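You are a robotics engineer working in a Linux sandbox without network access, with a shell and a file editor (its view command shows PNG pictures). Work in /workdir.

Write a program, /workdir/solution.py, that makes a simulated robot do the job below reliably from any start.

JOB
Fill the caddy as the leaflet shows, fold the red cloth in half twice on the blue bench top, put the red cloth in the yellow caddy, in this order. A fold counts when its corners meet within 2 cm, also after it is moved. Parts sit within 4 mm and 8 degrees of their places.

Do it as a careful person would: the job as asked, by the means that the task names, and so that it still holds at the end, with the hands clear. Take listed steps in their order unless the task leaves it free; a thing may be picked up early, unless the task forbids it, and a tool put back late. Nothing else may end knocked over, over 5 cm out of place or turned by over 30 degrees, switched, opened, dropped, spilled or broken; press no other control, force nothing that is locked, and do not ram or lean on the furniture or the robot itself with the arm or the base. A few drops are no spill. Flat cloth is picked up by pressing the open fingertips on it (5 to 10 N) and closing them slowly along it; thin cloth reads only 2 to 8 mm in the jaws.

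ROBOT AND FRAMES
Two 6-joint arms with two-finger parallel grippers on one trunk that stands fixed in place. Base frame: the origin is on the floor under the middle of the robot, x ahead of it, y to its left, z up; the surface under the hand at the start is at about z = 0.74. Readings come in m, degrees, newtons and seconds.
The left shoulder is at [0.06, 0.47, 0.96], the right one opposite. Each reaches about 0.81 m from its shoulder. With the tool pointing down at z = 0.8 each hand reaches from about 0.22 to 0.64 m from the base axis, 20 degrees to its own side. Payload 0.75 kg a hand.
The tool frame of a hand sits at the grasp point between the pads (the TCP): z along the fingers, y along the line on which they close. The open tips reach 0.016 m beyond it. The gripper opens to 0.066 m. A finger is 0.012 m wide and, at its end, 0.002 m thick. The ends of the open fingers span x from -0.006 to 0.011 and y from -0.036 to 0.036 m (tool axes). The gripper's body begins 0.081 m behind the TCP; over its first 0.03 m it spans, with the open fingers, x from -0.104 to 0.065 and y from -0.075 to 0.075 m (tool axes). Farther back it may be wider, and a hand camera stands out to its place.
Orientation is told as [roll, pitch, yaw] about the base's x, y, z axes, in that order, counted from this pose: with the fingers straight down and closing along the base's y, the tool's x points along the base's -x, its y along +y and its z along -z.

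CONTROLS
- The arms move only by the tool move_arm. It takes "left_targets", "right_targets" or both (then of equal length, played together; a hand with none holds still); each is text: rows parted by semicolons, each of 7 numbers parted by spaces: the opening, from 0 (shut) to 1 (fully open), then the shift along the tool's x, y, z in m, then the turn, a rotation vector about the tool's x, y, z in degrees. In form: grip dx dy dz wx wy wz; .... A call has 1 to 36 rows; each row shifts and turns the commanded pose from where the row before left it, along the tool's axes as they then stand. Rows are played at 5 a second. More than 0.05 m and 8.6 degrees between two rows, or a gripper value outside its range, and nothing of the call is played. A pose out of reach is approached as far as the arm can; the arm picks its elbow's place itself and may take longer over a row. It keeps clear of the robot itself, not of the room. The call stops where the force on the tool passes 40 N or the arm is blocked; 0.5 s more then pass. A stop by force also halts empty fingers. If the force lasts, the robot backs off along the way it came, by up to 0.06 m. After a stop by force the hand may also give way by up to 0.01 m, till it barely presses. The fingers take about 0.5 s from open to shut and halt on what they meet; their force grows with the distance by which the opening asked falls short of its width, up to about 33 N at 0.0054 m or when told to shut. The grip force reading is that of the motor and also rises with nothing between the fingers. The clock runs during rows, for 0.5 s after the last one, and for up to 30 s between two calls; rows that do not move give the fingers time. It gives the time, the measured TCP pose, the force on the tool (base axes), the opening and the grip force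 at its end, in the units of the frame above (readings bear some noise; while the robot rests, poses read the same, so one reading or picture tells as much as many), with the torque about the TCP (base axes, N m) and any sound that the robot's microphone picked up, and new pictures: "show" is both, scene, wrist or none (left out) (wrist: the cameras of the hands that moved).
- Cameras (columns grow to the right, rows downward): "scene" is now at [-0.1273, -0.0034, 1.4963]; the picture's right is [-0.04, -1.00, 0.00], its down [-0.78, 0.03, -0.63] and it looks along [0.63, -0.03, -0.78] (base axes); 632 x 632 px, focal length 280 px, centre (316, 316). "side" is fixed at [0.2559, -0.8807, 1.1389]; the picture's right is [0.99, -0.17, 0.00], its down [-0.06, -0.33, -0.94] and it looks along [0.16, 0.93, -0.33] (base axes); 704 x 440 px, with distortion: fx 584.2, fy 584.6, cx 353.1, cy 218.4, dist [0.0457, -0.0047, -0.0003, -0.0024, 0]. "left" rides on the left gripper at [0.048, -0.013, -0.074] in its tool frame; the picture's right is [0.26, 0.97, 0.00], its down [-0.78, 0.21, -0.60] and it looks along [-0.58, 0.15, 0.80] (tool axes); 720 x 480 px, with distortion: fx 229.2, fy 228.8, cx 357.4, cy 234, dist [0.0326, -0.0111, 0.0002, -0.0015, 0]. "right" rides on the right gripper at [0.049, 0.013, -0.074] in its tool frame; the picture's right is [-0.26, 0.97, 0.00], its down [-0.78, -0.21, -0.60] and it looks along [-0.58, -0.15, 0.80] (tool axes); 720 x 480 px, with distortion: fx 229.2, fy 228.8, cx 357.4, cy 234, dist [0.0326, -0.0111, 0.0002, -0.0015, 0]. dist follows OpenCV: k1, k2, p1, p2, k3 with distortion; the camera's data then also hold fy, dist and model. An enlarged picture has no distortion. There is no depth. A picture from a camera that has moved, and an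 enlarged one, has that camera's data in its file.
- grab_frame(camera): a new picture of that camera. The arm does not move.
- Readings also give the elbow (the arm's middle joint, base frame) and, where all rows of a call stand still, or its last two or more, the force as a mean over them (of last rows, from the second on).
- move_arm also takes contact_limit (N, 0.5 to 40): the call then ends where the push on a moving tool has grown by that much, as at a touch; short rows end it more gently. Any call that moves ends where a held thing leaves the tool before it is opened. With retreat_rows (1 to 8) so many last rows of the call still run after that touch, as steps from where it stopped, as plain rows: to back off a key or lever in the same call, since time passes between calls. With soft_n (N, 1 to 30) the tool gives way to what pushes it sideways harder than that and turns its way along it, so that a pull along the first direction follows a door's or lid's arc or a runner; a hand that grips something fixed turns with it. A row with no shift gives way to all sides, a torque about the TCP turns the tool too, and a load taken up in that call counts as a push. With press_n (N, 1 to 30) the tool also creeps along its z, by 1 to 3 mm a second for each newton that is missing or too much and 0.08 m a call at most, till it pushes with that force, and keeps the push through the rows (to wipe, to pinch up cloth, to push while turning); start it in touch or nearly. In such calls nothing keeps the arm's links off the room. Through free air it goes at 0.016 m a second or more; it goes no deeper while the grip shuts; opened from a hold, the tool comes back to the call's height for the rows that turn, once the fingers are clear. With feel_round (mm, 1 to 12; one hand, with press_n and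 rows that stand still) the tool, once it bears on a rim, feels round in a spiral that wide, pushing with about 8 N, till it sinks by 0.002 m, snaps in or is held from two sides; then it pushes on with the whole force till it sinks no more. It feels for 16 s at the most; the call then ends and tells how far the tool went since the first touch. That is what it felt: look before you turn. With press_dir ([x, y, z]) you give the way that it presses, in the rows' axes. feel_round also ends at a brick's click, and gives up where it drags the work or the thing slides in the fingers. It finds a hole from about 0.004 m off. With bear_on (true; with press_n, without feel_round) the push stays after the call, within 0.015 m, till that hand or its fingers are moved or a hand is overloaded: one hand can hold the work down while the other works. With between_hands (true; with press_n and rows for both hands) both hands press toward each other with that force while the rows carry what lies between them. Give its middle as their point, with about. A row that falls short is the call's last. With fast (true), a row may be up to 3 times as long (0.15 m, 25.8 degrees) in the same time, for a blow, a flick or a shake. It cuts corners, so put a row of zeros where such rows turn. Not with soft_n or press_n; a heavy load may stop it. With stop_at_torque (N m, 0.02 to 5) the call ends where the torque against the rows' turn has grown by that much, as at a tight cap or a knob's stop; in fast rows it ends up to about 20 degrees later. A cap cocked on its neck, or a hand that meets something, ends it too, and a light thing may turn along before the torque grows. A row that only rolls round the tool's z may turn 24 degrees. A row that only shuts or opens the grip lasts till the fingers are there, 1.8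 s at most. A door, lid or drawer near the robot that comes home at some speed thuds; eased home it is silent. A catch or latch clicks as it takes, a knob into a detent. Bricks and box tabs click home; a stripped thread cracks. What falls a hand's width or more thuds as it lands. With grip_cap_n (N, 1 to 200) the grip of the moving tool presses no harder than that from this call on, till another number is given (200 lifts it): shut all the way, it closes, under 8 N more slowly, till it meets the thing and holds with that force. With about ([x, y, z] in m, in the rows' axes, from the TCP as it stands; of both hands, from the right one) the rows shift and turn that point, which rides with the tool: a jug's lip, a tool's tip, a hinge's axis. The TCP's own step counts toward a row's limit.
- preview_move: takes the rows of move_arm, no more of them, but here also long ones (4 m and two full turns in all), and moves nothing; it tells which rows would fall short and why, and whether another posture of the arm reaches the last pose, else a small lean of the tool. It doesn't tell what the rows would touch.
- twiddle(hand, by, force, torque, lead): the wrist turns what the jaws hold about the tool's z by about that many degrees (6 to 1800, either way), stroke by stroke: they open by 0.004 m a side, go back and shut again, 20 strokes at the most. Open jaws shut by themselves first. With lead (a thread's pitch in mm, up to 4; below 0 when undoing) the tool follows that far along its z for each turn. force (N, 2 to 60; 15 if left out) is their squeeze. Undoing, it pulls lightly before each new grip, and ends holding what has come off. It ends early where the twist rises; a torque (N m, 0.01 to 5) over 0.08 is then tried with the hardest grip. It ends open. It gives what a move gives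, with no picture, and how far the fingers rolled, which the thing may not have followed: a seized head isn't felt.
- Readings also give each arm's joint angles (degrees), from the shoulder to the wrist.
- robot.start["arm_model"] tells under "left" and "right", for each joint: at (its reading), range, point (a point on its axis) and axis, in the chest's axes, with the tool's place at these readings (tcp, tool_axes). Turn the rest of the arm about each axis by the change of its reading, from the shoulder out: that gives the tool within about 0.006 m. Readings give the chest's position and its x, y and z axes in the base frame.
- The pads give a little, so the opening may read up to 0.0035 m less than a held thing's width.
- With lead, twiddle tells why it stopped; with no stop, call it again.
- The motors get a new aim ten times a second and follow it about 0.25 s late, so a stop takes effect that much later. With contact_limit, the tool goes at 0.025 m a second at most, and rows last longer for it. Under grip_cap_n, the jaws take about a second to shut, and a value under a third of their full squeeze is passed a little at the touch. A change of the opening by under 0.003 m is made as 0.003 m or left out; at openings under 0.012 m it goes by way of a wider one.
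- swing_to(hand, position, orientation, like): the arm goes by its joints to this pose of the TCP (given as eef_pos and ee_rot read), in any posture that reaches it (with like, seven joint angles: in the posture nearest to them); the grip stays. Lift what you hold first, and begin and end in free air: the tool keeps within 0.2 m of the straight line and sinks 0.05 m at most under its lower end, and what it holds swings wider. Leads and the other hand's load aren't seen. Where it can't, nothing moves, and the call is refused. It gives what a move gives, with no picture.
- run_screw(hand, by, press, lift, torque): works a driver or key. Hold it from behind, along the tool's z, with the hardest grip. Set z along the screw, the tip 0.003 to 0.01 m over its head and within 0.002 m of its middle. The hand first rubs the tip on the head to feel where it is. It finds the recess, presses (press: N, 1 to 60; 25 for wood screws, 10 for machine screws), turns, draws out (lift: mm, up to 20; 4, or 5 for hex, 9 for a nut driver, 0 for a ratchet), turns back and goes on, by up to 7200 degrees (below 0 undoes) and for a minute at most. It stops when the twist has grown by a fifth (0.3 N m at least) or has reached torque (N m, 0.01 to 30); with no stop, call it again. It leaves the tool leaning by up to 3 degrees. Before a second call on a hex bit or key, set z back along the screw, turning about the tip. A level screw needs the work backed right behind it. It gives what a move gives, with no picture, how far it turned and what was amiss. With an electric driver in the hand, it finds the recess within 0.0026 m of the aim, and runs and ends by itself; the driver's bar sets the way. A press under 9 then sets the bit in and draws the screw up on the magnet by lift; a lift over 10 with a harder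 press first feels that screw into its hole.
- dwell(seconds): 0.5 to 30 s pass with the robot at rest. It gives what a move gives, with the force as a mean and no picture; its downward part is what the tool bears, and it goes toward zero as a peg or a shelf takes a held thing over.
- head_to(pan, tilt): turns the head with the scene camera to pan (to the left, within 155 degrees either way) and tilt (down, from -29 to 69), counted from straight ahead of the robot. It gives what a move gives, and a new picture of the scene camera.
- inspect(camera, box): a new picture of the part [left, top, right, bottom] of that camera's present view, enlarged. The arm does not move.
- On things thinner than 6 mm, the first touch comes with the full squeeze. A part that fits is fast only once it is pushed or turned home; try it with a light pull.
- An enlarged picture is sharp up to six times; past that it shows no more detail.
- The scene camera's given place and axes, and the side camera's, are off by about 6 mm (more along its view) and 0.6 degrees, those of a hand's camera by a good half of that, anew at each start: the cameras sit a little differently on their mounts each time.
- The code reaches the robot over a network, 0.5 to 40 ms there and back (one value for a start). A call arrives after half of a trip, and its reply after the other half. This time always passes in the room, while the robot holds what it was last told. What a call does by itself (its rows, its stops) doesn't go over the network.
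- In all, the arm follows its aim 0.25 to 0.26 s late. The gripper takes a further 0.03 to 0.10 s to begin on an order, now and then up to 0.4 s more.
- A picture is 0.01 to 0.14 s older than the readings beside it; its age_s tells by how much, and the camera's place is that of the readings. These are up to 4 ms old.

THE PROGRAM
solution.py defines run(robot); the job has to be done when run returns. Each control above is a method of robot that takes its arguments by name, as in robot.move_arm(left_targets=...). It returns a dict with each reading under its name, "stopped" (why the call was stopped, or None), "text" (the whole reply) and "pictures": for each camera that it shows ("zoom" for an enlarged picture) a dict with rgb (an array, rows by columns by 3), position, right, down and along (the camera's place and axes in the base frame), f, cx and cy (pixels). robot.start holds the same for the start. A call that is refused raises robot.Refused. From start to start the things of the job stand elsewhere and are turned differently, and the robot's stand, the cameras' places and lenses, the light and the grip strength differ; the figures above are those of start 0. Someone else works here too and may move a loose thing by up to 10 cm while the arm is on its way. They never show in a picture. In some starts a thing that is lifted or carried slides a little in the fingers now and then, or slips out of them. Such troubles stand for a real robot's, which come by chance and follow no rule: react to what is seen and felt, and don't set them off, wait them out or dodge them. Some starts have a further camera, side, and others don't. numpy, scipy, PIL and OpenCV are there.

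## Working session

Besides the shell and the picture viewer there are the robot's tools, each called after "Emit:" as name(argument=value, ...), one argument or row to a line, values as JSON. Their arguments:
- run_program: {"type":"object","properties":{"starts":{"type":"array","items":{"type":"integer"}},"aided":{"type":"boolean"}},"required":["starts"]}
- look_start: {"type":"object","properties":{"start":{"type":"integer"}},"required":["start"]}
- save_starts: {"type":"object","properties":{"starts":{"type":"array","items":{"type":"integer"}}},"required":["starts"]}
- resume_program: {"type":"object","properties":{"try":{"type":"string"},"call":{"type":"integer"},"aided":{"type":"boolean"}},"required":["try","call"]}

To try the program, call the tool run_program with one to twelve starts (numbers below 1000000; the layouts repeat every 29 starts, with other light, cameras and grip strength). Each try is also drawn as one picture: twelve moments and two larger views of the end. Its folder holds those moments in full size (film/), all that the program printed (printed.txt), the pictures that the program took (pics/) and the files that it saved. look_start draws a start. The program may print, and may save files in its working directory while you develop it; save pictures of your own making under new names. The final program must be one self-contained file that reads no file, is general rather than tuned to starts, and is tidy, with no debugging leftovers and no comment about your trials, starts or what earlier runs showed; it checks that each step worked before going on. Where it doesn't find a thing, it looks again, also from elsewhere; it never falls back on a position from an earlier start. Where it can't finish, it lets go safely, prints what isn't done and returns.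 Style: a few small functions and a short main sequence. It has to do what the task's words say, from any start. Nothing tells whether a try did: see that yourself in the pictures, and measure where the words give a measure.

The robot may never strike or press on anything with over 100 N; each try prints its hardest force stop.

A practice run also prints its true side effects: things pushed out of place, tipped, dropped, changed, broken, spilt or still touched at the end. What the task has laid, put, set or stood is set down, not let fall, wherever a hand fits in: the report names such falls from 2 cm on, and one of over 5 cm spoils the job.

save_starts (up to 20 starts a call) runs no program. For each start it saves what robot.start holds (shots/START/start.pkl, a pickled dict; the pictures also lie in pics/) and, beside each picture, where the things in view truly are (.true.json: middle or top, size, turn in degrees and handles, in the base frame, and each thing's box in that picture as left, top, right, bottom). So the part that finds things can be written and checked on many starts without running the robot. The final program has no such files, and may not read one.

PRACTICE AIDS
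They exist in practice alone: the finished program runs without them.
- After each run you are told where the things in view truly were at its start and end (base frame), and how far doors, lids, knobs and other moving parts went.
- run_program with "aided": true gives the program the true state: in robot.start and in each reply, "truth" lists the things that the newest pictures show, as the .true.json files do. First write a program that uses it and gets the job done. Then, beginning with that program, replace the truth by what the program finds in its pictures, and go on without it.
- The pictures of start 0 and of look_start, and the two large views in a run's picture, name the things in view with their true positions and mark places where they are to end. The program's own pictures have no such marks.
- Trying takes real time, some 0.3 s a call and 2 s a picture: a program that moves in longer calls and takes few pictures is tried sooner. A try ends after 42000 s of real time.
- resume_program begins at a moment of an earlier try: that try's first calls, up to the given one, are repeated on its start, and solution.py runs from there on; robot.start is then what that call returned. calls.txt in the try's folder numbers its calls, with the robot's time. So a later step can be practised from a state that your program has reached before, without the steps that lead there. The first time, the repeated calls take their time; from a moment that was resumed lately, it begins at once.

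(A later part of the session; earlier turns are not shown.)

```bash
cd /workdir && ./mkf.sh && cat src/f_fold.py | grep -v '#DEV'
```

```text
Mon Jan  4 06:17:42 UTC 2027
# ---------------------------------------------------------------- handling the cloth

EX, EY = np.eye(3)[:2]
CREASE = 0.023                      # how much cloth stands above the fingertips in a pinch
CLEARANCE = 0.0105                  # between the bench's edge and fingertips that grip what hangs over it


def box_round(points, margin):
    return list(itertools.product(*zip(np.min(points, 0) - margin, np.max(points, 0) + margin)))


def see_cloth(cell):
    """The cloth in an enlarged scene picture, with the arms aside."""
    cell.clear()
    view = cell.scene(box_round(Cloth(cell.turn_head(20)).outline, 0.04))
    return Cloth(view)


def hover(arm, pose, cloth):
    """Go over a pose on the cloth, and measure the hand's place on the cloth's outline."""
    arm.swing(arm.eased(shifted(pose, UP * 0.13)))
    arm.jaws(1)
    view = arm.look()
    eye, information, met = cloth.fit(view)
    if met.sum() >= 25 and norm(gap(view.pose, eye)[:3]) < 0.03:
        arm.doubt[[12, 13], [12, 13]] += 0.003 ** 2
        arm.learn_eye(eye, information)
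    elif not cloth.shows(view):
        raise Trouble("the cloth isn't where it was")


def align(arm, pose, cloth, point, *ways):
    """Look closely at the cloth's sides that lie these ways from a point on it, with the hand turned as in
    the pose, and correct the arm's place by them."""
    rims = np.array([cloth.rim(point, way) for way in ways])
    over = arm.eased(frame(pose[:3, :3], rims.mean(0)) @ frame(origin=(-0.035, *0.06 * pose[2, 1:3])) @ inv(TIP))
    arm.swing(arm.eased(shifted(over, UP * 0.07)))
    arm.jaws(0)
    arm.move(over)
    seen = Cloth(arm.look(box_round(rims, np.array([0.04, 0.04, 0]))))
    shift = sum(rim - seen.rim(rim - way * 0.022, way) for rim, way in zip(rims, ways))
    if norm(shift) > 0.02:
        raise Trouble("the cloth isn't where it was")
    arm.errors = arm.errors + np.r_[np.zeros(12), shift, 0]
    arm.jaws(1)


def rise(arm):
    """Take the push off the bench and go up."""
    arm.cell.play({arm: [(shifted(arm.aim, UP * lift), arm.grip) for lift in (0.02, 0.04)]})
    arm.move(arm.eased(shifted(arm.hand(), UP * 0.1)))


def slide(arm, cloth, start, *goals):
    """Press the open fingertips on the cloth and slide it along the bench."""
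    hover(arm, start, cloth)
    arm.press(start, 4)
    arm.move(*goals, step=0.015, press_n=7)
    rise(arm)


def clench(cell, arms):
    """Shut the fingers on cloth; where they halt with a weak grip, shut them anew."""
    cell.play({arm: [(arm.aim, 0)] for arm in arms}, grip_cap_n=200)
    for slack in (0.03, 0.05, 0.015, 0.08):
        weak = [arm for arm in arms if arm.reading("gripper_force") < 14]
        if weak:
            cell.play({arm: [(arm.aim, arm.reading("finger_gap") / 0.066 + slack), (arm.aim, 0)] for arm in weak})


def slip_out(arm, way):
    """Let go of cloth that lies on the lower finger: that one stays, then slides out along a way."""
    across = arm.hand()[:3, 1] * np.sign(arm.hand()[2, 1])
    arm.cell.play({arm: [(shifted(arm.aim, across * 0.033 * x), x) for x in (0.2, 0.3, 0.4)]})
    hand = arm.hand()
    arm.move(*(arm.eased(shifted(hand, way * out + UP * up)) for out, up in ((0.035, 0.004), (0.055, 0.03), (0.06, 0.12))),
             step=0.015)


def pat(arm, point):
    """Press down a corner of the folded cloth, as its top layer may have curled up in the fingers."""
    pose = arm.eased(tip_pose(point, arm.bearing(point)))
    arm.grip = 0.1
    arm.move(arm.eased(shifted(pose, UP * 0.1)), arm.eased(shifted(pose, UP * 0.03)))
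    arm.settle(arm.eased(shifted(pose, UP * 0.025)), 0.003, 2)
    arm.move(pose, step=0.006)
    rise(arm)
    arm.park()


# ---------------------------------------------------------------- the first fold

def pinch_pose(arm, point, yaw, most):
    """The pose for a pinch that leans no more than the arm needs; None if that is more than `most` degrees."""
    poses = (tip_pose(point, yaw, tilt) for tilt in rad(np.arange(6, most, 2)))
    return next((pose for pose in poses if arm.stretch(pose) < 0.572), None)


def right_limit(cell):
    """The y to which the cloth is brought for the right hand, which has to stay clear of the filled caddy."""
    tall = max(seat(cell.caddy, part)[1, 3] for part in PARTS)
    return max(0.0, caddy_corners(cell.caddy)[:, 1].max() + 0.04, tall + 0.13)


def fold_place(cell, cloth):
    """Where the middle of the cloth is to lie, so that both hands reach it."""
    return np.array([np.clip(cloth.middle[0] - 0.02, 0.395, 0.41), right_limit(cell) + cloth.width / 2, BENCH + 0.001])


def draw_near(cell, cloth):
    """Slide the flat cloth by its right edge to where the right hand reaches it."""
    start = cloth.rim(cloth.middle, -cloth.leftward) + cloth.leftward * 0.03 - UP * 0.001
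    goal = fold_place(cell, cloth) - EY * (cloth.width / 2 - 0.03)
    slide(cell.left, cloth, tip_pose(start, heading(-cloth.leftward)), tip_pose(goal, -np.pi / 2))


def middle_poses(cell, cloth, most):
    """For each hand, its pose for a pinch at its end of the cloth's middle line; None if out of reach."""
    poses = {}
    for arm, near, far, side, inset in ((cell.left, 0, 3, 1, 0.0125), (cell.right, 1, 2, -1, 0.01)):
        outward, farward = cloth.leftward * side, unit(cloth.corners[far] - cloth.corners[near])
        point = cloth.corners[[near, far]].mean(0) - outward * 0.036
        point = (cloth.rim(point, farward) + cloth.rim(point, -farward)) / 2 - farward * 0.0015 * side
        poses[arm] = pinch_pose(arm, cloth.rim(point, outward) - outward * inset - UP * 0.001, heading(-outward), most)
    return poses


def straddle(arm, pose):
    """Press the open fingertips on the cloth, anew if they land astray. Gives the aim without the push."""
    arm.jaws(0.85, grip_cap_n=200)
    for within in (0.003, 0.0045, np.inf):
        light = arm.press(pose, 8)
        astray = (arm.tip() - (pose @ TIP)[:3, 3]) @ pose[:3, 1]
        if abs(astray) < within:
            return light
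        arm.cell.play({arm: [(shifted(light, UP * 0.012), arm.grip)]})


def nip(cell, poses):
    """Close the pressing fingertips of both hands slowly along the cloth."""
    light = {arm: straddle(arm, pose) for arm, pose in poses.items()}
    cell.play({arm: [(shifted(arm.aim, -UP * 0.0002 * (i % 2)), x) for i, x in enumerate(np.linspace(0.785, 0.18, 10))]
               for arm in poses})
    cell.play({arm: [(light[arm], 0.18), (shifted(light[arm], UP * 0.0005), 0.18)] for arm in poses})
    clench(cell, poses)


def kinked(view, cloth):
    """Whether the ridge between the hands has a kink: its steep flanks show pale."""
    onward, across = np.mgrid[-0.05:0.05:0.001, -0.14:0.14:0.001, :1][:2]
    red = redness(sample(view.rgb, view.pixel(cloth.middle + onward * cloth.ahead + across * cloth.leftward)))
    return np.sum(red < 0.65 * np.median(red)) >= 300


def pinched_evenly(cell, cloth, depth, most):
    """Whether both hands hold the same ridge of cloth, and have drawn the near corners in by a finger's travel at most."""
    view = cell.scene(box_round(cloth.outline, 0.04))
    drawn = [(cloth.corner(near, view) - cloth.corners[3 - near]) @ cloth.ahead + depth for near in (0, 1)]
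    return (not kinked(view, cloth) and drawn[0] > 0.012 and max(drawn) < most
            and min(arm.reading("finger_gap") for arm in cell.arms) >= 0.0014)


def unpinch(cell):
    """Open the fingers along the cloth, and go up."""
    cell.play({arm: [(shifted(arm.loaded(arm.aim, -UP * 6), UP * 0.0002 * (i % 2)), x)
                     for i, x in enumerate(np.linspace(0, 1, 12))] for arm in cell.arms})
    for arm in cell.arms:
        rise(arm)


def smoothed(cell, depth):
    """The cloth as it lies once it is drawn from behind the robot's chest, and one half of it away from any ridge."""
    cloth = see_cloth(cell)
    for _ in range(2):
        ridges = np.maximum(depth - cloth.sides, 0) + 0.011 * cloth.hidden
        if ridges.max() < 0.011:
            break
        way = cloth.ahead * (-1 if cloth.corners[:2, 0].min() - ridges.max() > 0.245 else 1)
        point = cloth.middle + way * 0.075 + cloth.leftward * 0.13 * np.clip((ridges[0] - ridges[1]) / ridges.max() * 2, -1, 1)
        arm, way = min(cell.arms, key=lambda arm: norm(point - arm.shoulder)), way * (ridges.max() + 0.012)
        goal = arm.eased(tip_pose(point + way, arm.bearing(point)))
        slide(arm, cloth, arm.eased(shifted(goal, -way)), goal)
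        cloth = see_cloth(cell)
    return cloth


def lay_in_half(cell, cloth, poses):
    """Lift the cloth by its middle line, so that it hangs in two halves, and draw it over the bench toward the robot.
    The fingers lean inward, which keeps the crease taut and the halves square."""
    left, right = ((pose @ TIP)[:3, 3] for pose in poses.values())
    start = frame(turn(UP * heading(np.cross(left - right, UP))), (left + right) / 2)
    half = cloth.depth / 2
    hang, goal = half - CREASE, frame(origin=(0.335, *fold_place(cell, cloth)[1:]))
    rolls = {cell.left: rad(30), cell.right: rad(45)}
    holds = {arm: shifted(leaned(inv(start) @ poses[arm], EX * rad(lean)), EY * 0.003 * np.sign(lean))
             for arm, lean in ((cell.left, -16), (cell.right, 9))}

    def go(*stops):
        cell.move({arm: [arm.eased(line @ nudge([x, 0, z, 0, -rolls[arm] * roll, 0]) @ holds[arm])
                         for line, x, z, roll in stops] for arm in poses}, step=0.02)

    for height in (0.02, half / 2, half + 0.02):
        go((start, 0, height, 0))
    for x, roll in ((0.085, 0), (0.145, 0.55), (0.2, 1)):
        go((goal, x, half + 0.02, roll))
    go(*((goal, x, hang * height, roll) for x, height, roll in
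         ((0.2, 1.08, 1), (0.165, 0.94, 1), (0.125, 0.82, 0.8), (0.088, 0.63, 0.65), (0.054, 0.41, 0.5),
          (0.024, 0.2, 0.4), (0, 0.063, 0.33))))
    cell.play({arm: [(arm.aim, 0.25), (arm.aim, 0.45)] for arm in poses})
    go((goal, -0.04, 0.012, 0.33), (goal, -0.045, 0.04, 0.33), (goal, -0.04, 0.13, 0.33))


def first_fold(cell, depth):
    """Fold the far half of the cloth, which is that deep, on the near half."""
    lean = 23
    for attempt in range(8):
        cloth = smoothed(cell, depth)
        poses = middle_poses(cell, cloth, lean)
        if any(pose is None for pose in poses.values()):
            draw_near(cell, cloth)
            lean += 10
            continue
        for arm, pose in poses.items():
            hover(arm, pose, cloth)
        align(cell.left, poses[cell.left], cloth, (poses[cell.left] @ TIP)[:3, 3] - cloth.leftward * 0.035, cloth.ahead)
        cell.left.move(shifted(poses[cell.left], UP * 0.06))
        nip(cell, poses)
        if pinched_evenly(cell, cloth, depth, 0.033 + 0.003 * attempt):
            return lay_in_half(cell, cloth, poses)
        unpinch(cell)
    raise Trouble("the fingers don't get hold of the cloth's middle")


# ---------------------------------------------------------------- gripping the cloth at the bench's edge

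# Where and how the left hand grips: its x on the bench's edge; how far the cloth is turned there; the hand's yaw, tilt and
# roll on the cloth; how far that hangs over; the left and right corner of its open side, and how far ahead of that side the
# grip is; from where the lower finger comes in; the least thickness of all the layers. Each has a form for a far edge.
EdgeGrip = collections.namedtuple("EdgeGrip", "x skew yaw tilt roll overhang corners inset outward least")
END_GRIP = EdgeGrip(0.39, 0, 0, 0, rad(-38), 0.0325, (3, 2), -0.06, (0, 0.035, 0), 0.0019)
CORNER_GRIP = EdgeGrip(0.375, 0, rad(45), 0, rad(-57), 0.0365, (0, 1), 0.028, (-0.052, 0.019, 0), 0.0034)
FAR_GRIPS = {END_GRIP: END_GRIP._replace(x=0.33, skew=rad(24), tilt=rad(28), overhang=0.036, inset=-0.04),
             CORNER_GRIP: CORNER_GRIP._replace(x=0.335, yaw=rad(55), tilt=rad(15), roll=rad(-54))}


class Brink:
    """The bench's left edge, over which the folded cloth is slid so that a finger gets under it."""

    def __init__(self, cell, grip):
        """Find the edge; measure the cloth while it lies flat; feel for the edge with the hand turned as it will grip."""
        self.cell, self.arm, cloth = cell, cell.left, see_cloth(cell)
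        xs, start = np.arange(grip.x - 0.06, grip.x + 0.1, 0.004), cloth.outline[:, 1].max()
        ys = find_brink(cell.scene(), xs, np.arange(start - 0.06, 1.1, 0.001)) + np.arange(-0.03, 0.03, 0.001)
        self.y = find_brink(cell.scene([(xs[0], ys[0], BENCH), (xs[-1], ys[-1], BENCH)]), xs, ys)
        self.grip = grip = FAR_GRIPS[grip] if self.y > 0.82 else grip
        self.axes = tip_pose(np.zeros(3), grip.yaw, grip.tilt, grip.roll)[:3, :3]
        left, right = map(cloth.corner, grip.corners)
        self.length = norm(left - right)
        self.offset = inv(self.anchor(cloth)) @ on_bench(left, heading(left - right) - np.pi / 2)
        self.errors = self.feel()

    def anchor(self, cloth):
        """What hangs over droops, so the cloth's place is measured at its right corner."""
        return cloth.side_frame(self.grip.corners[1], self.length - 0.05)

    def feel(self):
        """Touch the bench's top and its side with shut fingers. Gives the arm's errors there."""
        arm, x, axes = self.arm, self.grip.x, turn(UP * self.grip.skew) @ self.axes
        top, side = (frame(axes, point - way * (np.abs(way @ axes[:, :2]) @ [0.006, 0.002])) @ inv(TIP)
                     for way, point in ((-UP, (x, self.y - 0.025, BENCH)), (-EY, (x, self.y, BENCH - 0.012))))
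        arm.swing(arm.eased(shifted(top, UP * 0.1)))
        arm.jaws(0)
        arm.doubt[[13, 14], [13, 14]] += 0.005 ** 2
        self.cell.play({arm: [(arm.press(top, 4), 0)]})
        arm.move(shifted(top, UP * 0.02), shifted(side, EY * 0.021 + UP * 0.032), step=0.02)
        try:
            arm.move(shifted(side, EY * 0.021), step=0.01)
            self.cell.play({arm: [(shifted(arm.press(side, 2, -EY), EY * 0.012), 0)]})
        except Trouble:
            arm.errors[13] -= 0.007     # the fingers have met the bench too soon
            raise
        finally:
            arm.move(*(arm.eased(shifted(side, EY * 0.012 + UP * height)) for height in (0.025, 0.12)), step=0.02)
        arm.jaws(1)
        return arm.errors

    def slide_out(self):
        """Slide the cloth till its left side hangs over. Gives the cloth and a frame at its left corner."""
        goal = on_bench((self.grip.x, self.y + self.grip.overhang), self.grip.skew) @ frame(origin=-EX * self.grip.inset)
        for slack in np.linspace(1, 2, 6):
            cloth = see_cloth(self.cell)
            corner = self.anchor(cloth) @ self.offset
            miss = gap(corner, goal)[[0, 1, 5]]
            if np.all(np.abs(miss) / (0.02, 0.004, rad(4)) < slack):
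                return cloth, corner
            pulled = miss[1] > 0.03 * (abs(miss[2]) > rad(6))       # pushed cloth would buckle
            lead = self.grip.overhang + 0.03 if pulled else self.length - 0.04
            touch = tip_pose((apply(inv(corner), cloth.middle)[0], -lead, 0.003), -np.pi / 2)
            slide(self.arm, cloth, corner @ touch, shifted(goal @ touch, EY * 0.0025 * np.sign(miss[1])))
        raise Trouble("the cloth doesn't slide to the bench's edge")

    def tab(self, corner):
        """How much of the overhanging cloth comes between the fingers."""
        return (apply(corner, EX * self.grip.inset)[1] - self.y - CLEARANCE) / corner[1, 1]

    def take(self, cloth, corner):
        """Grip all the overhanging layers from above and below. The lower finger rises as the jaws close,
        and keeps off the bench while it could catch under its top."""
        arm, inset, outward = self.arm, self.grip.inset, corner[:3, :3] @ self.grip.outward
        shut = corner @ frame(self.axes, (inset, -self.tab(corner), 0)) @ inv(TIP)

        def opened(back, height, opening):
            lower = outward * back + UP * height + EY * np.interp(height, (-0.028, -0.02), (0.0045, 0))
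            return shifted(shut, lower + shut[:3, 1] * np.sign(shut[2, 1]) * opening / 2)

        arm.errors, under = self.errors, 0.015 - 0.066 * abs(shut[2, 1])
        align(arm, shut, cloth, apply(corner, (inset, -self.grip.overhang - 0.025, 0.002)), -corner[:3, 0] * np.sign(inset))
        arm.move(arm.eased(opened(1, 0.03, 0.066)), arm.eased(opened(1, under, 0.066)), step=0.02)
        try:
            arm.move(opened(0, under, 0.066), step=0.015)
            arm.settle(opened(0, under, 0.066), 0.002, 2)
            stages = np.linspace((under, 0.066), (0.002, 0.016), 9)[1:]
            self.cell.play({arm: list(zip(arm.aims([opened(0, *stage) for stage in stages]), stages[:, 1] / 0.066))})
            clench(self.cell, [arm])
            if arm.reading("finger_gap") < self.grip.least:
                raise Trouble("the fingers haven't got all the layers of the cloth")
        except Trouble:
            arm.grip = 1
            arm.move(opened(0, under, 0.066), *(arm.eased(opened(1, height, 0.066)) for height in (under, 0.03)), step=0.015)
            raise


# ---------------------------------------------------------------- the second fold

def second_fold(cell, brink):
    """Take the left end of the once folded cloth by its faces and lay it over on the right end."""
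    arm, inset, length, (cloth, strip) = cell.left, brink.grip.inset, brink.length, brink.slide_out()
    radius = length / 2 - brink.tab(strip)

    def over(across, height, roll, drift=np.zeros(3)):
        point = (inset, -length / 2 - across * radius, height * radius)
        return arm.eased(shifted(strip @ tip_pose(point, 0, brink.grip.tilt, rad(roll)), drift))

    def moved():
        return cloth.corner(1, cell.scene(box_round(cloth.corners[1:2], 0.05))) - cloth.corner(1)

    align(arm, over(1, 0, 45), cloth, apply(strip, (-0.035, 0.035 - length, 0.002)), strip[:3, 0], -strip[:3, 1])
    landing = arm.errors
    arm.move(shifted(arm.hand(), UP * 0.07))
    brink.take(cloth, strip)
    drawn_in = np.clip(moved() @ strip[:3, 1], -0.004, 0.035)     # by the closing fingers
    offset = strip[:3, :3] @ (0.12 * drawn_in - 0.001, drawn_in + brink.y + 0.009 - arm.tip()[1], 0)
    ascent = [over(-0.97, 0.08, -38), over(-0.88, 0.22, -38), over(-0.6, 0.42, -20), over(-0.3, 0.48, 5), over(0, 0.48, 30)]
    arm.move(*ascent, step=0.02)
    if arm.reading("finger_gap") < brink.grip.least:
        arm.move(*ascent[::-1], step=0.02)
        slip_out(arm, EY)
        raise Trouble("a layer of the cloth has slipped out of the fingers")
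    arm.errors = landing
    arm.move(over(0.3, 0.44, 45), over(0.55, 0.38, 45), over(0.75, 0.3, 45), step=0.02)
    drift = moved()
    for across, height in ((0.88, 0.22), (0.96, 0.16), (1, 0.09), (1, 0.09)):
        arm.move(over(across, height, 45, drift + offset), step=0.015)
        drift += strip[:3, 1] * (strip[:3, 1] @ (moved() - drift))     # the lower half may be pulled along
    arm.settle(over(1, 0.09, 45, drift + offset), 0.002, 2)
    slip_out(arm, -strip[:3, 1] * (1 + drawn_in / 0.05))


# ---------------------------------------------------------------- putting the cloth in the caddy

def turn_cloth(cell):
    """Turn the twice folded cloth round on the spot, so that its open corner becomes the near left one."""
    cloth = see_cloth(cell)
    middle = cloth.middle + UP * 0.003
    slide(cell.left, cloth, tip_pose(middle, heading(cloth.leftward)),
          *(tip_pose((0.42, *middle[1:]), yaw) for yaw in (0, -np.pi / 2)))


def lay_in(cell, brink, errors):
    """Lift the folded cloth by its open corner, let it hang, and lay it out in the bay, where the arm has these errors."""
    arm, (cloth, packet) = cell.left, brink.slide_out()
    size = np.array([cloth.depth, -brink.length, 0])
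    brink.take(cloth, packet)
    held = inv(packet) @ arm.hand() @ TIP
    way, length = unit((size - held[:3, 3]) * [1, 1, 0]), norm((size - held[:3, 3])[:2]) - 0.008

    def over(corner, onward, height, lean=-29):
        axes = turn(np.cross(way, UP) * rad(lean)) @ held[:3, :3]
        return arm.eased(corner @ frame(axes, held[:3, 3] * [1, 1, 0] + (way * onward + UP * height) * length) @ inv(TIP))

    arm.move(*(over(packet, *stop) for stop in ((0, 0.05, 0), (0.085, 0.25, -5), (0.25, 0.55, -13), (0.47, 0.8, -20),
                                                 (0.68, 0.97, -26), (0.76, 1.2))), step=0.02)
    overview(cell)
    arm.errors = errors
    place = cell.caddy @ frame(origin=BAY + (0.009, -0.006, 0) - size / 2)
    arm.move(shifted(over(packet, 0.76, 1.55), -EY * 0.1), over(place, 0.3, 1.55), over(place, 0.8, 1.45),
             over(place, 0.82, 1.1))
    arm.move(*(over(place, onward, height) for onward, height in
               ((0.8, 0.98), (0.72, 0.9), (0.55, 0.72), (0.33, 0.5), (0.13, 0.27), (0, 0.07))), step=0.015)
    slip_out(arm, -place[:3, :3] @ way)
    pat(arm, apply(place, (0.018, -0.027, 0.006)))
```

Emit:
run_program(
  starts=[435,436,437,438,439,440,441,442,443,444,445,446],
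  aided=true,
)

```text
start 435: the program ran to its end; ended at 797 s after 711 calls; force stops 0; side effects: none; picture: runs/169_start435/film.png
truly, at the start (base frame, m): red capped bottle middle [0.466, -0.406, 0.782], turned 95.0 degrees; green capped bottle middle [0.276, -0.023, 0.782], turned 20.0 degrees; blue capped bottle middle [0.278, -0.134, 0.782], turned -75.0 degrees; purple capped bottle middle [0.255, -0.233, 0.782], turned -173.0 degrees; small spirit bottle middle [0.432, -0.023, 0.785], turned -126.0 degrees; thermometer case middle [0.602, 0.0, 0.807], turned -98.0 degrees; black labelling marker middle [0.609, 0.048, 0.807], turned -98.0 degrees; red cloth middle [0.384, 0.258, 0.741], its own corners [[0.206, 0.435, 0.741], [0.256, 0.056, 0.742], [0.553, 0.086, 0.741], [0.503, 0.464, 0.741]], 100% lying open; blue bench top top [0.56, 0.105, 0.74], turned -90.0 degrees; yellow caddy top [0.455, -0.172, 0.745], turned -90.0 degrees; yellow caddy middle [0.455, -0.2, 0.757], turned -90.0 degrees; pen stand middle [0.606, 0.024, 0.755], turned -98.0 degrees
truly, at the end (base frame, m): red capped bottle middle [0.373, -0.296, 0.787], turned 106.0 degrees; green capped bottle middle [0.42, -0.29, 0.787], turned -4.0 degrees; blue capped bottle middle [0.466, -0.284, 0.787], turned -117.0 degrees; purple capped bottle middle [0.513, -0.278, 0.787], turned 161.0 degrees; small spirit bottle middle [0.55, -0.273, 0.789], turned -121.0 degrees; thermometer case middle [0.577, -0.251, 0.807], turned -160.0 degrees; black labelling marker middle [0.582, -0.286, 0.807], turned -138.0 degrees; red cloth middle [0.446, -0.164, 0.752], its own corners [[0.516, -0.08, 0.751], [0.512, -0.075, 0.746], [0.522, -0.076, 0.747], [0.512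, -0.084, 0.75]], 27% lying open; blue bench top top [0.56, 0.105, 0.74], turned -90.0 degrees; yellow caddy top [0.454, -0.156, 0.745], turned -83.0 degrees; blue cool pack middle [0.31, -0.905, 0.748], turned -6.0 degrees

start 436: the program ran to its end; ended at 852 s after 731 calls; force stops 0; side effects: none; picture: runs/169_start436/film.png
truly, at the start (base frame, m): red capped bottle middle [0.308, -0.314, 0.782], turned -110.0 degrees; green capped bottle middle [0.263, -0.097, 0.782], turned -115.0 degrees; blue capped bottle middle [0.271, -0.213, 0.782], turned -103.0 degrees; purple capped bottle middle [0.295, -0.425, 0.782], turned 11.0 degrees; small spirit bottle middle [0.258, -0.034, 0.785], turned 154.0 degrees; thermometer case middle [0.597, 0.004, 0.807], turned -104.0 degrees; black labelling marker middle [0.609, 0.05, 0.807], turned -104.0 degrees; red cloth middle [0.398, 0.266, 0.741], its own corners [[0.214, 0.437, 0.741], [0.277, 0.059, 0.742], [0.573, 0.1, 0.741], [0.51, 0.477, 0.741]], 100% lying open; blue bench top top [0.56, 0.105, 0.74], turned -90.0 degrees; yellow caddy top [0.537, -0.219, 0.745], turned -163.0 degrees; yellow caddy middle [0.51, -0.227, 0.757], turned -163.0 degrees; pen stand middle [0.603, 0.027, 0.755], turned -104.0 degrees
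truly, at the end (base frame, m): red capped bottle middle [0.399, -0.137, 0.787], turned -115.0 degrees; green capped bottle middle [0.408, -0.183, 0.787], turned -134.0 degrees; blue capped bottle middle [0.417, -0.23, 0.787], turned -114.0 degrees; purple capped bottle middle [0.426, -0.277, 0.787], turned 13.0 degrees; small spirit bottle middle [0.433, -0.313, 0.789], turned 111.0 degrees; thermometer case middle [0.456, -0.34, 0.807], turned -90.0 degrees; black labelling marker middle [0.422, -0.346, 0.808], turned -168.0 degrees; red cloth middle [0.549, -0.218, 0.752], its own corners [[0.64, -0.28, 0.752], [0.641, -0.271, 0.746], [0.646, -0.285, 0.747], [0.642, -0.282, 0.75]], 27% lying open; blue bench top top [0.56, 0.105, 0.74], turned -90.0 degrees; yellow caddy top [0.543, -0.21, 0.745], turned -169.0 degrees; blue cool pack middle [0.31, -0.905, 0.748], turned -6.0 degrees

start 437: the program ran to its end; ended at 703 s after 607 calls; force stops 0; side effects: none; picture: runs/169_start437/film.png
truly, at the start (base frame, m): red capped bottle middle [0.282, -0.304, 0.782], turned -56.0 degrees; green capped bottle middle [0.397, -0.052, 0.782], turned 5.0 degrees; blue capped bottle middle [0.317, -0.368, 0.782], turned 23.0 degrees; purple capped bottle middle [0.464, -0.014, 0.782], turned 4.0 degrees; small spirit bottle middle [0.246, -0.028, 0.785], turned -48.0 degrees; thermometer case middle [0.563, -0.085, 0.807], turned -83.0 degrees; black labelling marker middle [0.558, -0.037, 0.807], turned -83.0 degrees; red cloth middle [0.399, 0.239, 0.741], its own corners [[0.24, 0.434, 0.741], [0.25, 0.052, 0.742], [0.549, 0.05, 0.741], [0.539, 0.432, 0.741]], 100% lying open; blue bench top top [0.56, 0.105, 0.74], turned -90.0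 degrees; yellow caddy top [0.516, -0.311, 0.745], turned 104.0 degrees; yellow caddy middle [0.509, -0.284, 0.757], turned 104.0 degrees; pen stand middle [0.561, -0.061, 0.755], turned -83.0 degrees
truly, at the end (base frame, m): red capped bottle middle [0.586, -0.172, 0.787], turned -58.0 degrees; green capped bottle middle [0.54, -0.183, 0.787], turned 33.0 degrees; blue capped bottle middle [0.494, -0.191, 0.787], turned 88.0 degrees; purple capped bottle middle [0.447, -0.203, 0.787], turned -8.0 degrees; small spirit bottle middle [0.411, -0.21, 0.789], turned -79.0 degrees; thermometer case middle [0.385, -0.234, 0.807], turned -90.0 degrees; black labelling marker middle [0.378, -0.199, 0.808], turned -86.0 degrees; red cloth middle [0.519, -0.319, 0.754], its own corners [[0.463, -0.415, 0.751], [0.469, -0.415, 0.746], [0.459, -0.418, 0.747], [0.466, -0.408, 0.75]], 26% lying open; blue bench top top [0.56, 0.105, 0.74], turned -90.0 degrees; yellow caddy top [0.516, -0.318, 0.745], turned 103.0 degrees; blue cool pack middle [0.31, -0.905, 0.748], turned -6.0 degrees

start 438: the program ran to its end; ended at 783 s after 675 calls; force stops 0; side effects: none; picture: runs/169_start438/film.png
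truly, at the start (base frame, m): red capped bottle middle [0.372, -0.017, 0.782], turned 168.0 degrees; green capped bottle middle [0.303, -0.345, 0.782], turned -119.0 degrees; blue capped bottle middle [0.289, -0.28, 0.782], turned -164.0 degrees; purple capped bottle middle [0.263, -0.203, 0.782], turned 40.0 degrees; small spirit bottle middle [0.327, -0.192, 0.785], turned 102.0 degrees; thermometer case middle [0.637, 0.043, 0.807], turned -56.0 degrees; black labelling marker middle [0.61, 0.083, 0.807], turned -56.0 degrees; red cloth middle [0.385, 0.236, 0.741], its own corners [[0.221, 0.427, 0.741], [0.241, 0.045, 0.742], [0.539, 0.051, 0.741], [0.52, 0.432, 0.741]], 100% lying open; blue bench top top [0.56, 0.105, 0.74], turned -90.0 degrees; yellow caddy top [0.55, -0.272, 0.745], turned 125.0 degrees; yellow caddy middle [0.534, -0.249, 0.757], turned 125.0 degrees
truly, at the end (base frame, m): red capped bottle middle [0.565, -0.103, 0.787], turned 81.0 degrees; green capped bottle middle [0.526, -0.129, 0.787], turned -137.0 degrees; blue capped bottle middle [0.485, -0.153, 0.787], turned 160.0 degrees; purple capped bottle middle [0.444, -0.178, 0.787], turned 18.0 degrees; small spirit bottle middle [0.413, -0.196, 0.789], turned 100.0 degrees; thermometer case middle [0.395, -0.227, 0.807], turned -93.0 degrees; black labelling marker middle [0.378, -0.197, 0.807], turned -92.0 degrees; red cloth middle [0.541, -0.265, 0.754], its own corners [[0.514, -0.375, 0.752], [0.527, -0.374, 0.746], [0.517, -0.376, 0.747], [0.519, -0.366, 0.75]], 26% lying open; blue bench top top [0.56, 0.105, 0.74], turned -90.0 degrees; yellow caddy top [0.547, -0.265, 0.745], turned 122.0 degrees; blue cool pack middle [0.31, -0.905, 0.748], turned -6.0 degrees

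start 439: the program ran to its end; ended at 1062 s after 866 calls; force stops 0; side effects: none; picture: runs/169_start439/film.png
truly, at the start (base frame, m): red capped bottle middle [0.252, -0.052, 0.782], turned -31.0 degrees; green capped bottle middle [0.256, 0.159, 0.782], turned 145.0 degrees; blue capped bottle middle [0.381, -0.259, 0.782], turned -142.0 degrees; purple capped bottle middle [0.441, 0.159, 0.782], turned 21.0 degrees; small spirit bottle middle [0.338, 0.136, 0.785], turned -162.0 degrees; thermometer case middle [0.622, 0.222, 0.807], turned -84.0 degrees; black labelling marker middle [0.617, 0.27, 0.807], turned -84.0 degrees; red cloth middle [0.404, 0.432, 0.741], its own corners [[0.226, 0.61, 0.741], [0.275, 0.23, 0.742], [0.573, 0.26, 0.741], [0.523, 0.638, 0.741]], 100% lying open; blue bench top top [0.56, 0.305, 0.74], turned -90.0 degrees; yellow caddy top [0.468, -0.044, 0.745], turned -177.0 degrees; yellow caddy middle [0.44, -0.045, 0.757], turned -177.0 degrees; pen stand middle [0.62, 0.246, 0.755], turned -84.0 degrees; leaflet middle [0.776, 0.413, 0.873], turned -86.0 degrees
truly, at the end (base frame, m): red capped bottle middle [0.342, 0.047, 0.787], turned -34.0 degrees; green capped bottle middle [0.346, -0.001, 0.787], turned 130.0 degrees; blue capped bottle middle [0.352, -0.047, 0.787], turned -113.0 degrees; purple capped bottle middle [0.356, -0.093, 0.787], turned -50.0 degrees; small spirit bottle middle [0.361, -0.13, 0.789], turned -179.0 degrees; thermometer case middle [0.382, -0.158, 0.807], turned -125.0 degrees; black labelling marker middle [0.347, -0.162, 0.807], turned -140.0 degrees; red cloth middle [0.466, -0.038, 0.756], its own corners [[0.557, -0.102, 0.751], [0.56, -0.096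, 0.746], [0.561, -0.108, 0.747], [0.549, -0.098, 0.749]], 25% lying open; blue bench top top [0.56, 0.305, 0.74], turned -90.0 degrees; yellow caddy top [0.479, -0.038, 0.745], turned -174.0 degrees; blue cool pack middle [0.31, -0.705, 0.748], turned -6.0 degrees

start 440: the program ran to its end; ended at 658 s after 588 calls; force stops 0; side effects: none; picture: runs/169_start440/film.png
truly, at the start (base frame, m): red capped bottle middle [0.425, -0.064, 0.782], turned -15.0 degrees; green capped bottle middle [0.255, -0.274, 0.782], turned 129.0 degrees; blue capped bottle middle [0.324, -0.402, 0.782], turned 24.0 degrees; purple capped bottle middle [0.341, -0.031, 0.782], turned 10.0 degrees; small spirit bottle middle [0.258, -0.141, 0.785], turned -146.0 degrees; thermometer case middle [0.545, -0.059, 0.807], turned -55.0 degrees; black labelling marker middle [0.518, -0.02, 0.807], turned -55.0 degrees; red cloth middle [0.401, 0.272, 0.741], its own corners [[0.262, 0.482, 0.741], [0.234, 0.1, 0.742], [0.531, 0.069, 0.741], [0.559, 0.45, 0.741]], 100% lying open; blue bench top top [0.56, 0.105, 0.74], turned -90.0 degrees; yellow caddy top [0.507, -0.285, 0.745], turned 81.0 degrees; yellow caddy middle [0.511, -0.257, 0.757], turned 81.0 degrees; pen stand middle [0.531, -0.039, 0.755], turned -55.0 degrees
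truly, at the end (base frame, m): red capped bottle middle [0.639, -0.175, 0.787], turned -18.0 degrees; green capped bottle middle [0.593, -0.165, 0.787], turned 127.0 degrees; blue capped bottle middle [0.546, -0.157, 0.787], turned 70.0 degrees; purple capped bottle middle [0.501, -0.146, 0.787], turned -14.0 degrees; small spirit bottle middle [0.465, -0.139, 0.789], turned -172.0 degrees; thermometer case middle [0.432, -0.15, 0.807], turned -61.0 degrees; black labelling marker middle [0.439, -0.116, 0.808], turned -66.0 degrees; red cloth middle [0.506, -0.283, 0.753], its own corners [[0.415, -0.348, 0.752], [0.42, -0.346, 0.746], [0.413, -0.347, 0.747], [0.418, -0.342, 0.75]], 26% lying open; blue bench top top [0.56, 0.105, 0.74], turned -90.0 degrees; yellow caddy top [0.516, -0.281, 0.745], turned 78.0 degrees; blue cool pack middle [0.31, -0.905, 0.748], turned -6.0 degrees

start 441: the program ran to its end; ended at 762 s after 667 calls; force stops 0; side effects: none; picture: runs/169_start441/film.png
truly, at the start (base frame, m): red capped bottle middle [0.347, -0.332, 0.782], turned 48.0 degrees; green capped bottle middle [0.399, -0.254, 0.782], turned -22.0 degrees; blue capped bottle middle [0.354, -0.482, 0.782], turned -89.0 degrees; purple capped bottle middle [0.318, -0.593, 0.782], turned -29.0 degrees; small spirit bottle middle [0.311, -0.209, 0.785], turned -120.0 degrees; thermometer case middle [0.661, -0.174, 0.807], turned -106.0 degrees; black labelling marker middle [0.674, -0.128, 0.807], turned -106.0 degrees; red cloth middle [0.455, 0.02, 0.741], its own corners [[0.285, 0.205, 0.741], [0.318, -0.176, 0.742], [0.616, -0.159, 0.741], [0.583, 0.221, 0.741]], 100% lying open; blue bench top top [0.61, -0.095, 0.74],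 turned -90.0 degrees; yellow caddy top [0.574, -0.518, 0.745], turned 119.0 degrees; yellow caddy middle [0.56, -0.494, 0.757], turned 119.0 degrees; pen stand middle [0.667, -0.151, 0.755], turned -106.0 degrees
truly, at the end (base frame, m): red capped bottle middle [0.616, -0.37, 0.787], turned 25.0 degrees; green capped bottle middle [0.574, -0.39, 0.787], turned -69.0 degrees; blue capped bottle middle [0.53, -0.409, 0.787], turned -102.0 degrees; purple capped bottle middle [0.487, -0.431, 0.787], turned -3.0 degrees; small spirit bottle middle [0.454, -0.446, 0.789], turned -164.0 degrees; thermometer case middle [0.434, -0.475, 0.807], turned -129.0 degrees; black labelling marker middle [0.42, -0.443, 0.807], turned 178.0 degrees; red cloth middle [0.584, -0.523, 0.754], its own corners [[0.546, -0.634, 0.752], [0.557, -0.63, 0.746], [0.543, -0.631, 0.748], [0.553, -0.624, 0.749]], 26% lying open; blue bench top top [0.61, -0.095, 0.74], turned -90.0 degrees; yellow caddy top [0.581, -0.527, 0.745], turned 115.0 degrees

start 442: the program ran to its end; ended at 702 s after 630 calls; force stops 0; side effects: none; picture: runs/169_start442/film.png
truly, at the start (base frame, m): red capped bottle middle [0.364, -0.163, 0.782], turned 6.0 degrees; green capped bottle middle [0.26, -0.416, 0.782], turned 12.0 degrees; blue capped bottle middle [0.33, -0.567, 0.782], turned -50.0 degrees; purple capped bottle middle [0.254, -0.258, 0.782], turned 51.0 degrees; small spirit bottle middle [0.254, -0.187, 0.785], turned 55.0 degrees; thermometer case middle [0.611, -0.166, 0.807], turned -106.0 degrees; black labelling marker middle [0.625, -0.12, 0.807], turned -106.0 degrees; red cloth middle [0.384, 0.06, 0.741], its own corners [[0.226, 0.256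, 0.741], [0.234, -0.127, 0.742], [0.533, -0.13, 0.741], [0.525, 0.252, 0.741]], 100% lying open; blue bench top top [0.56, -0.045, 0.74], turned -90.0 degrees; yellow caddy top [0.455, -0.322, 0.745], turned -90.0 degrees; yellow caddy middle [0.455, -0.35, 0.757], turned -90.0 degrees; pen stand middle [0.618, -0.143, 0.755], turned -106.0 degrees; leaflet middle [0.754, 0.155, 0.873], turned -92.0 degrees
truly, at the end (base frame, m): red capped bottle middle [0.361, -0.447, 0.787], turned -10.0 degrees; green capped bottle middle [0.407, -0.445, 0.787], turned 12.0 degrees; blue capped bottle middle [0.454, -0.445, 0.787], turned -15.0 degrees; purple capped bottle middle [0.502, -0.445, 0.787], turned -3.0 degrees; small spirit bottle middle [0.537, -0.444, 0.789], turned -26.0 degrees; thermometer case middle [0.568, -0.425, 0.807], turned -150.0 degrees; black labelling marker middle [0.569, -0.46, 0.808], turned -100.0 degrees; red cloth middle [0.449, -0.329, 0.757], its own corners [[0.538, -0.251, 0.75], [0.513, -0.245, 0.746], [0.532, -0.254, 0.747], [0.524, -0.249, 0.749]], 24% lying open; blue bench top top [0.56, -0.045, 0.74], turned -90.0 degrees; yellow caddy top [0.457, -0.317, 0.745], turned -89.0 degrees

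start 443: the program ran to its end; ended at 937 s after 791 calls; force stops 0; side effects: none; picture: runs/169_start443/film.png
truly, at the start (base frame, m): red capped bottle middle [0.301, -0.214, 0.782], turned -134.0 degrees; green capped bottle middle [0.348, 0.022, 0.782], turned -23.0 degrees; blue capped bottle middle [0.331, -0.366, 0.782], turned 43.0 degrees; purple capped bottle middle [0.292, -0.295, 0.782], turned -166.0 degrees; small spirit bottle middle [0.321, -0.09, 0.785], turned 96.0 degrees; thermometer case middle [0.649, 0.074, 0.807], turned -92.0 degrees; black labelling marker middle [0.65, 0.122, 0.807], turned -92.0 degrees; red cloth middle [0.459, 0.298, 0.741], its own corners [[0.291, 0.485, 0.741], [0.32, 0.103, 0.742], [0.618, 0.117, 0.741], [0.589, 0.498, 0.741]], 100% lying open; blue bench top top [0.61, 0.155, 0.74], turned -90.0 degrees; yellow caddy top [0.575, -0.189, 0.745], turned -130.0 degrees; yellow caddy middle [0.557, -0.21, 0.757], turned -130.0 degrees; pen stand middle [0.65, 0.098, 0.755], turned -92.0 degrees
truly, at the end (base frame, m): red capped bottle middle [0.436, -0.23, 0.787], turned -145.0 degrees; green capped bottle middle [0.476, -0.256, 0.787], turned -31.0 degrees; blue capped bottle middle [0.516, -0.28, 0.787], turned 32.0 degrees; purple capped bottle middle [0.556, -0.305, 0.787], turned 180.0 degrees; small spirit bottle middle [0.588, -0.325, 0.789], turned 85.0 degrees; thermometer case middle [0.622, -0.326, 0.807], turned -111.0 degrees; black labelling marker middle [0.603, -0.356, 0.807], turned -156.0 degrees; red cloth middle [0.6, -0.175, 0.753], its own corners [[0.707, -0.139, 0.751], [0.702, -0.146, 0.746], [0.706, -0.148, 0.748], [0.699, -0.147, 0.749]], 26%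 lying open; blue bench top top [0.61, 0.155, 0.74], turned -90.0 degrees; yellow caddy top [0.589, -0.175, 0.745], turned -123.0 degrees; blue cool pack middle [0.36, -0.855, 0.748], turned -6.0 degrees

start 444: the program ran to its end; ended at 795 s after 675 calls; force stops 0; side effects: none; picture: runs/169_start444/film.png
truly, at the start (base frame, m): red capped bottle middle [0.308, -0.341, 0.782], turned 22.0 degrees; green capped bottle middle [0.327, -0.115, 0.782], turned 60.0 degrees; blue capped bottle middle [0.295, -0.469, 0.782], turned -121.0 degrees; purple capped bottle middle [0.396, -0.117, 0.782], turned -16.0 degrees; small spirit bottle middle [0.231, -0.137, 0.785], turned 102.0 degrees; thermometer case middle [0.635, -0.163, 0.807], turned -106.0 degrees; black labelling marker middle [0.648, -0.117, 0.807], turned -106.0 degrees; red cloth middle [0.41, 0.104, 0.741], its own corners [[0.246, 0.295, 0.741], [0.266, -0.088, 0.742], [0.565, -0.081, 0.741], [0.545, 0.301, 0.741]], 100% lying open; blue bench top top [0.56, 0.005, 0.74], turned -90.0 degrees; yellow caddy top [0.524, -0.359, 0.745], turned 179.0 degrees; yellow caddy middle [0.496, -0.358, 0.757], turned 179.0 degrees; pen stand middle [0.642, -0.14, 0.755], turned -106.0 degrees; leaflet middle [0.767, 0.151, 0.873], turned -87.0 degrees
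truly, at the end (base frame, m): red capped bottle middle [0.405, -0.227, 0.787], turned 26.0 degrees; green capped bottle middle [0.399, -0.274, 0.787], turned 33.0 degrees; blue capped bottle middle [0.391, -0.32, 0.787], turned -121.0 degrees; purple capped bottle middle [0.385, -0.367, 0.787], turned -59.0 degrees; small spirit bottle middle [0.38, -0.404, 0.789], turned 26.0 degrees; thermometer case middle [0.394, -0.436, 0.807], turned -102.0 degrees; black labelling marker middle [0.362, -0.435, 0.808], turned -154.0 degrees; red cloth middle [0.519, -0.36, 0.75], its own corners [[0.584, -0.455, 0.751], [0.582, -0.45, 0.746], [0.578, -0.459, 0.747], [0.579, -0.452, 0.75]], 27% lying open; blue bench top top [0.56, 0.005, 0.74], turned -90.0 degrees; yellow caddy top [0.518, -0.343, 0.745], turned 172.0 degrees

start 445: the program ran to its end; ended at 801 s after 696 calls; force stops 0; side effects: none; picture: runs/169_start445/film.png
truly, at the start (base frame, m): red capped bottle middle [0.289, -0.432, 0.782], turned -123.0 degrees; green capped bottle middle [0.248, -0.049, 0.782], turned 91.0 degrees; blue capped bottle middle [0.25, -0.113, 0.782], turned 57.0 degrees; purple capped bottle middle [0.268, -0.302, 0.782], turned 114.0 degrees; small spirit bottle middle [0.303, -0.028, 0.785], turned 63.0 degrees; thermometer case middle [0.599, -0.004, 0.807], turned -94.0 degrees; black labelling marker middle [0.602, 0.044, 0.807], turned -94.0 degrees; red cloth middle [0.41, 0.204, 0.741], its own corners [[0.246, 0.395, 0.741], [0.266, 0.012, 0.742], [0.565, 0.019, 0.741], [0.545, 0.401, 0.741]], 100% lying open; blue bench top top [0.56, 0.105, 0.74], turned -90.0 degrees; yellow caddy top [0.455, -0.172, 0.745], turned -90.0 degrees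; yellow caddy middle [0.455, -0.2, 0.757], turned -90.0 degrees; pen stand middle [0.601, 0.02, 0.755], turned -94.0 degrees; leaflet middle [0.749, 0.185, 0.873], turned -91.0 degrees
truly, at the end (base frame, m): red capped bottle middle [0.374, -0.299, 0.787], turned -94.0 degrees; green capped bottle middle [0.421, -0.294, 0.787], turned 57.0 degrees; blue capped bottle middle [0.466, -0.29, 0.787], turned 17.0 degrees; purple capped bottle middle [0.515, -0.284, 0.787], turned 105.0 degrees; small spirit bottle middle [0.551, -0.279, 0.789], turned 83.0 degrees; thermometer case middle [0.579, -0.258, 0.807], turned -161.0 degrees; black labelling marker middle [0.583, -0.293, 0.807], turned -118.0 degrees; red cloth middle [0.449, -0.172, 0.751], its own corners [[0.519, -0.086, 0.752], [0.523, -0.091, 0.746], [0.53, -0.084, 0.748], [0.516, -0.09, 0.75]], 27% lying open; blue bench top top [0.56, 0.105, 0.74], turned -90.0 degrees; yellow caddy top [0.458, -0.161, 0.745], turned -84.0 degrees; blue cool pack middle [0.31, -0.905, 0.748], turned -6.0 degrees

start 446: the program ran to its end; ended at 766 s after 663 calls; force stops 0; side effects: none; picture: runs/169_start446/film.png
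truly, at the start (base frame, m): red capped bottle middle [0.441, -0.057, 0.782], turned 107.0 degrees; green capped bottle middle [0.527, -0.088, 0.782], turned 82.0 degrees; blue capped bottle middle [0.258, -0.264, 0.782], turned -56.0 degrees; purple capped bottle middle [0.278, -0.095, 0.782], turned -170.0 degrees; small spirit bottle middle [0.366, -0.072, 0.785], turned -2.0 degrees; thermometer case middle [0.599, -0.009, 0.807], turned -98.0 degrees; black labelling marker middle [0.605, 0.039, 0.807], turned -98.0 degrees; red cloth middle [0.384, 0.208, 0.741], its own corners [[0.218, 0.397, 0.741], [0.242, 0.015, 0.742], [0.54, 0.025, 0.741], [0.517, 0.406, 0.741]], 100% lying open; blue bench top top [0.56, 0.105, 0.74], turned -90.0 degrees; yellow caddy top [0.48, -0.325, 0.745], turned 110.0 degrees; yellow caddy middle [0.471, -0.299, 0.757], turned 110.0 degrees
truly, at the end (base frame, m): red capped bottle middle [0.554, -0.197, 0.787], turned 142.0 degrees; green capped bottle middle [0.508, -0.207, 0.787], turned 119.0 degrees; blue capped bottle middle [0.461, -0.216, 0.787], turned -33.0 degrees; purple capped bottle middle [0.414, -0.226, 0.787], turned 162.0 degrees; small spirit bottle middle [0.378, -0.234, 0.789], turned -20.0 degrees; thermometer case middle [0.352, -0.257, 0.807], turned -65.0 degrees; black labelling marker middle [0.345, -0.223, 0.808], turned -134.0 degrees; red cloth middle [0.474, -0.344, 0.757], its own corners [[0.422, -0.445, 0.752], [0.424, -0.435, 0.746], [0.418, -0.439, 0.747], [0.425, -0.436, 0.75]], 24% lying open; blue bench top top [0.56, 0.105, 0.74], turned -90.0 degrees; yellow caddy top [0.482, -0.342, 0.745], turned 102.0 degrees; blue cool pack middle [0.31, -0.905, 0.748], turned -6.0 degrees
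```

```bash
cd /workdir && python3 sm.py 169 | sed -E 's/\{[^}]*\}//g'
```

```text
435 L0 ~th2 ~ma2 FILL@387  Q-5/-6 f1:12/10 d[-4,2] f2:11 2h turn:11 prepat:11 in:11 bay:11 2h bay:13 The job is done.
436 L1 %sp+ ~th1 ~ma0 FILL@378  Q7/7 f1:11/16 d[-2,0] f2:15 3h turn:14 prepat:10 in:13 bay:13 2h bay:15 The job is done.
437 L2 %gr+ %th+ FILL@321   Q-14/-9 f1:12/10 d[-5,2] f2:11 2h turn:11 prepat:12 in:12 bay:12 1h bay:13 The job is done.
438 L3 %re+ ~th1 ~ma1 FILL@376 Q9/7 f1:10/10 d[-7,1] f2:11 2h turn:13 prepat:10 in:14 bay:14 2h bay:14 The job is done.
439 L4 ~pu1 ~th0 ~ma1 FILL@422 1h  Q5/5 f1:12/9 d[-3,3] f2:12 6h turn:13 prepat:16 in:16 bay:16 4h bay:16 The job is done.
440 L5 FILL@309  Q3/3 f1:11/10 d[-2,3] f2:12 1h turn:12 prepat:8 in:9 bay:9 1h bay:8 The job is done.
441 L6 ~th1 ~ma1 FILL@383  Q2/3 f1:14/15 d[1,1] f2:14 1h turn:15 prepat:15 in:15 bay:15 1h bay:14 The job is done.
442 L7 ~ma0 FILL@330   Q-2/1 f1:17/19 d[-1,-2] f2:19 1h turn:20 prepat:23 in:27 bay:27 2h bay:26 The job is done.
443 L8 %gr+ ~th1 ~ma1 FILL@392  Q30/-3 Q-4/-4 f1:10/10 d[5,7] f2:13 2h turn:13 prepat:12 in:13 bay:13 3h bay:11 The job is done.
444 L9 %bl+ ~ma1 FILL@361 Q-12/-8 f1:11/11 d[2,-2] f2:12 3h turn:11 prepat:10 in:10 bay:10 2h bay:10 The job is done.
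445 L10 ~th2 %th- ~ma0 FILL@415   Q-3/1 f1:10/14 d[-2,5] f2:14 2h turn:13 prepat:14 in:14 bay:14 1h bay:15 The job is done.
446 L11 ~th0 ~ma1 FILL@381  Q-10/-2 f1:12/8 d[0,2] f2:10 2h turn:10 prepat:10 in:13 bay:13 1h bay:12 The job is done.
```

```bash
cd /workdir && cat sm.py | head -50; grep -n -A3 -E "^(f1|f2|turn|prepat|in|bay|pinch)" runs/169_start442/log.txt | cut -c1-260 | head -70; ls runs/169_start442/pics | tail -60 | grep png | tr '\n' ' '
```

```text
# sm.py run: one summary per try
import sys,glob,re
for d in sorted(glob.glob(f'runs/{sys.argv[1]}_*'),key=lambda d:int(d.split('start')[1])):
    L=open(d+'/log.txt').read().split('\n'); k=int(d.split('start')[1]); o=[]; last=None; hauls=0
    for l in L:
        if l.startswith('C '): last=l
        S=lambda: re.search(r' S (\d+)',last)[1]
        if l.startswith('stood'): o.append('~'+l.split()[1][:2]+l.split()[-1][:-1])
        elif l.startswith('felt-in'): o.append('%'+l.split()[1][:2]+('+' if float(l.split()[2])<12 else '-'))
        elif l.startswith('SAVE fill'): o.append('FILL@%d'%float(l.split()[2]))
        elif l.startswith('Q '): o.append('Q'+'/'.join(re.findall(r'=(-?\d+)',l)))
        elif l.startswith('SAVE fold1'): o.append('f1:'+'/'.join(re.search(r'pairs (\d+) (\d+)',last).groups()))
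        elif l.startswith('F fold2'): o.append('d'+re.search(r' d (\[.*?\])',l)[1].replace(' ',''))
        elif l.startswith('SAVE fold '): o.append('f2:'+S())
        elif l.startswith('haul '): o.append('h')
        elif l.startswith('brink') and 'f2' in ''.join(o): o.append('turn:'+S())
        elif l.startswith(('C prepat','C in')): o.append(l.split()[1]+':'+S())
        elif l.startswith('C bay'): o.append('bay:'+S()+re.search(r"'inF', (\[.*?\])",l.split("'inF', ")[0]+"'inF', "+'[0]')[1][:0])
        elif l.startswith('STOP') and 'sank' not in l: o.append('{'+l[5:45]+'}')
        elif 'trying again' in l: o.append('<'+l.split(';')[0][4:50]+'>')
        elif l.startswith(('Stopped','The job')): o.append(l.split('. Not')[0][:70])
    print(k,'L%d'%(k%29),re.sub(r'( h\b)+',lambda m:' %dh'%(len(m[0])//2),' '.join(o)))
610_zoom.png 613_zoom.png 617_zoom.png 621_zoom.png 622_scene.png 623_zoom.png 625_scene.png 626_zoom.png 629_right.png 640_scene.png 641_zoom.png 644_right.png 653_scene.png 654_zoom.png 656_zoom.png 657_zoom.png 658_zoom.png 659_zoom.png 660_zoom.png 661_zoom.png 662_zoom.png 663_zoom.png 664_zoom.png 665_zoom.png 666_zoom.png 667_zoom.png 668_zoom.png 669_zoom.png 670_scene.png 671_zoom.png 
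```

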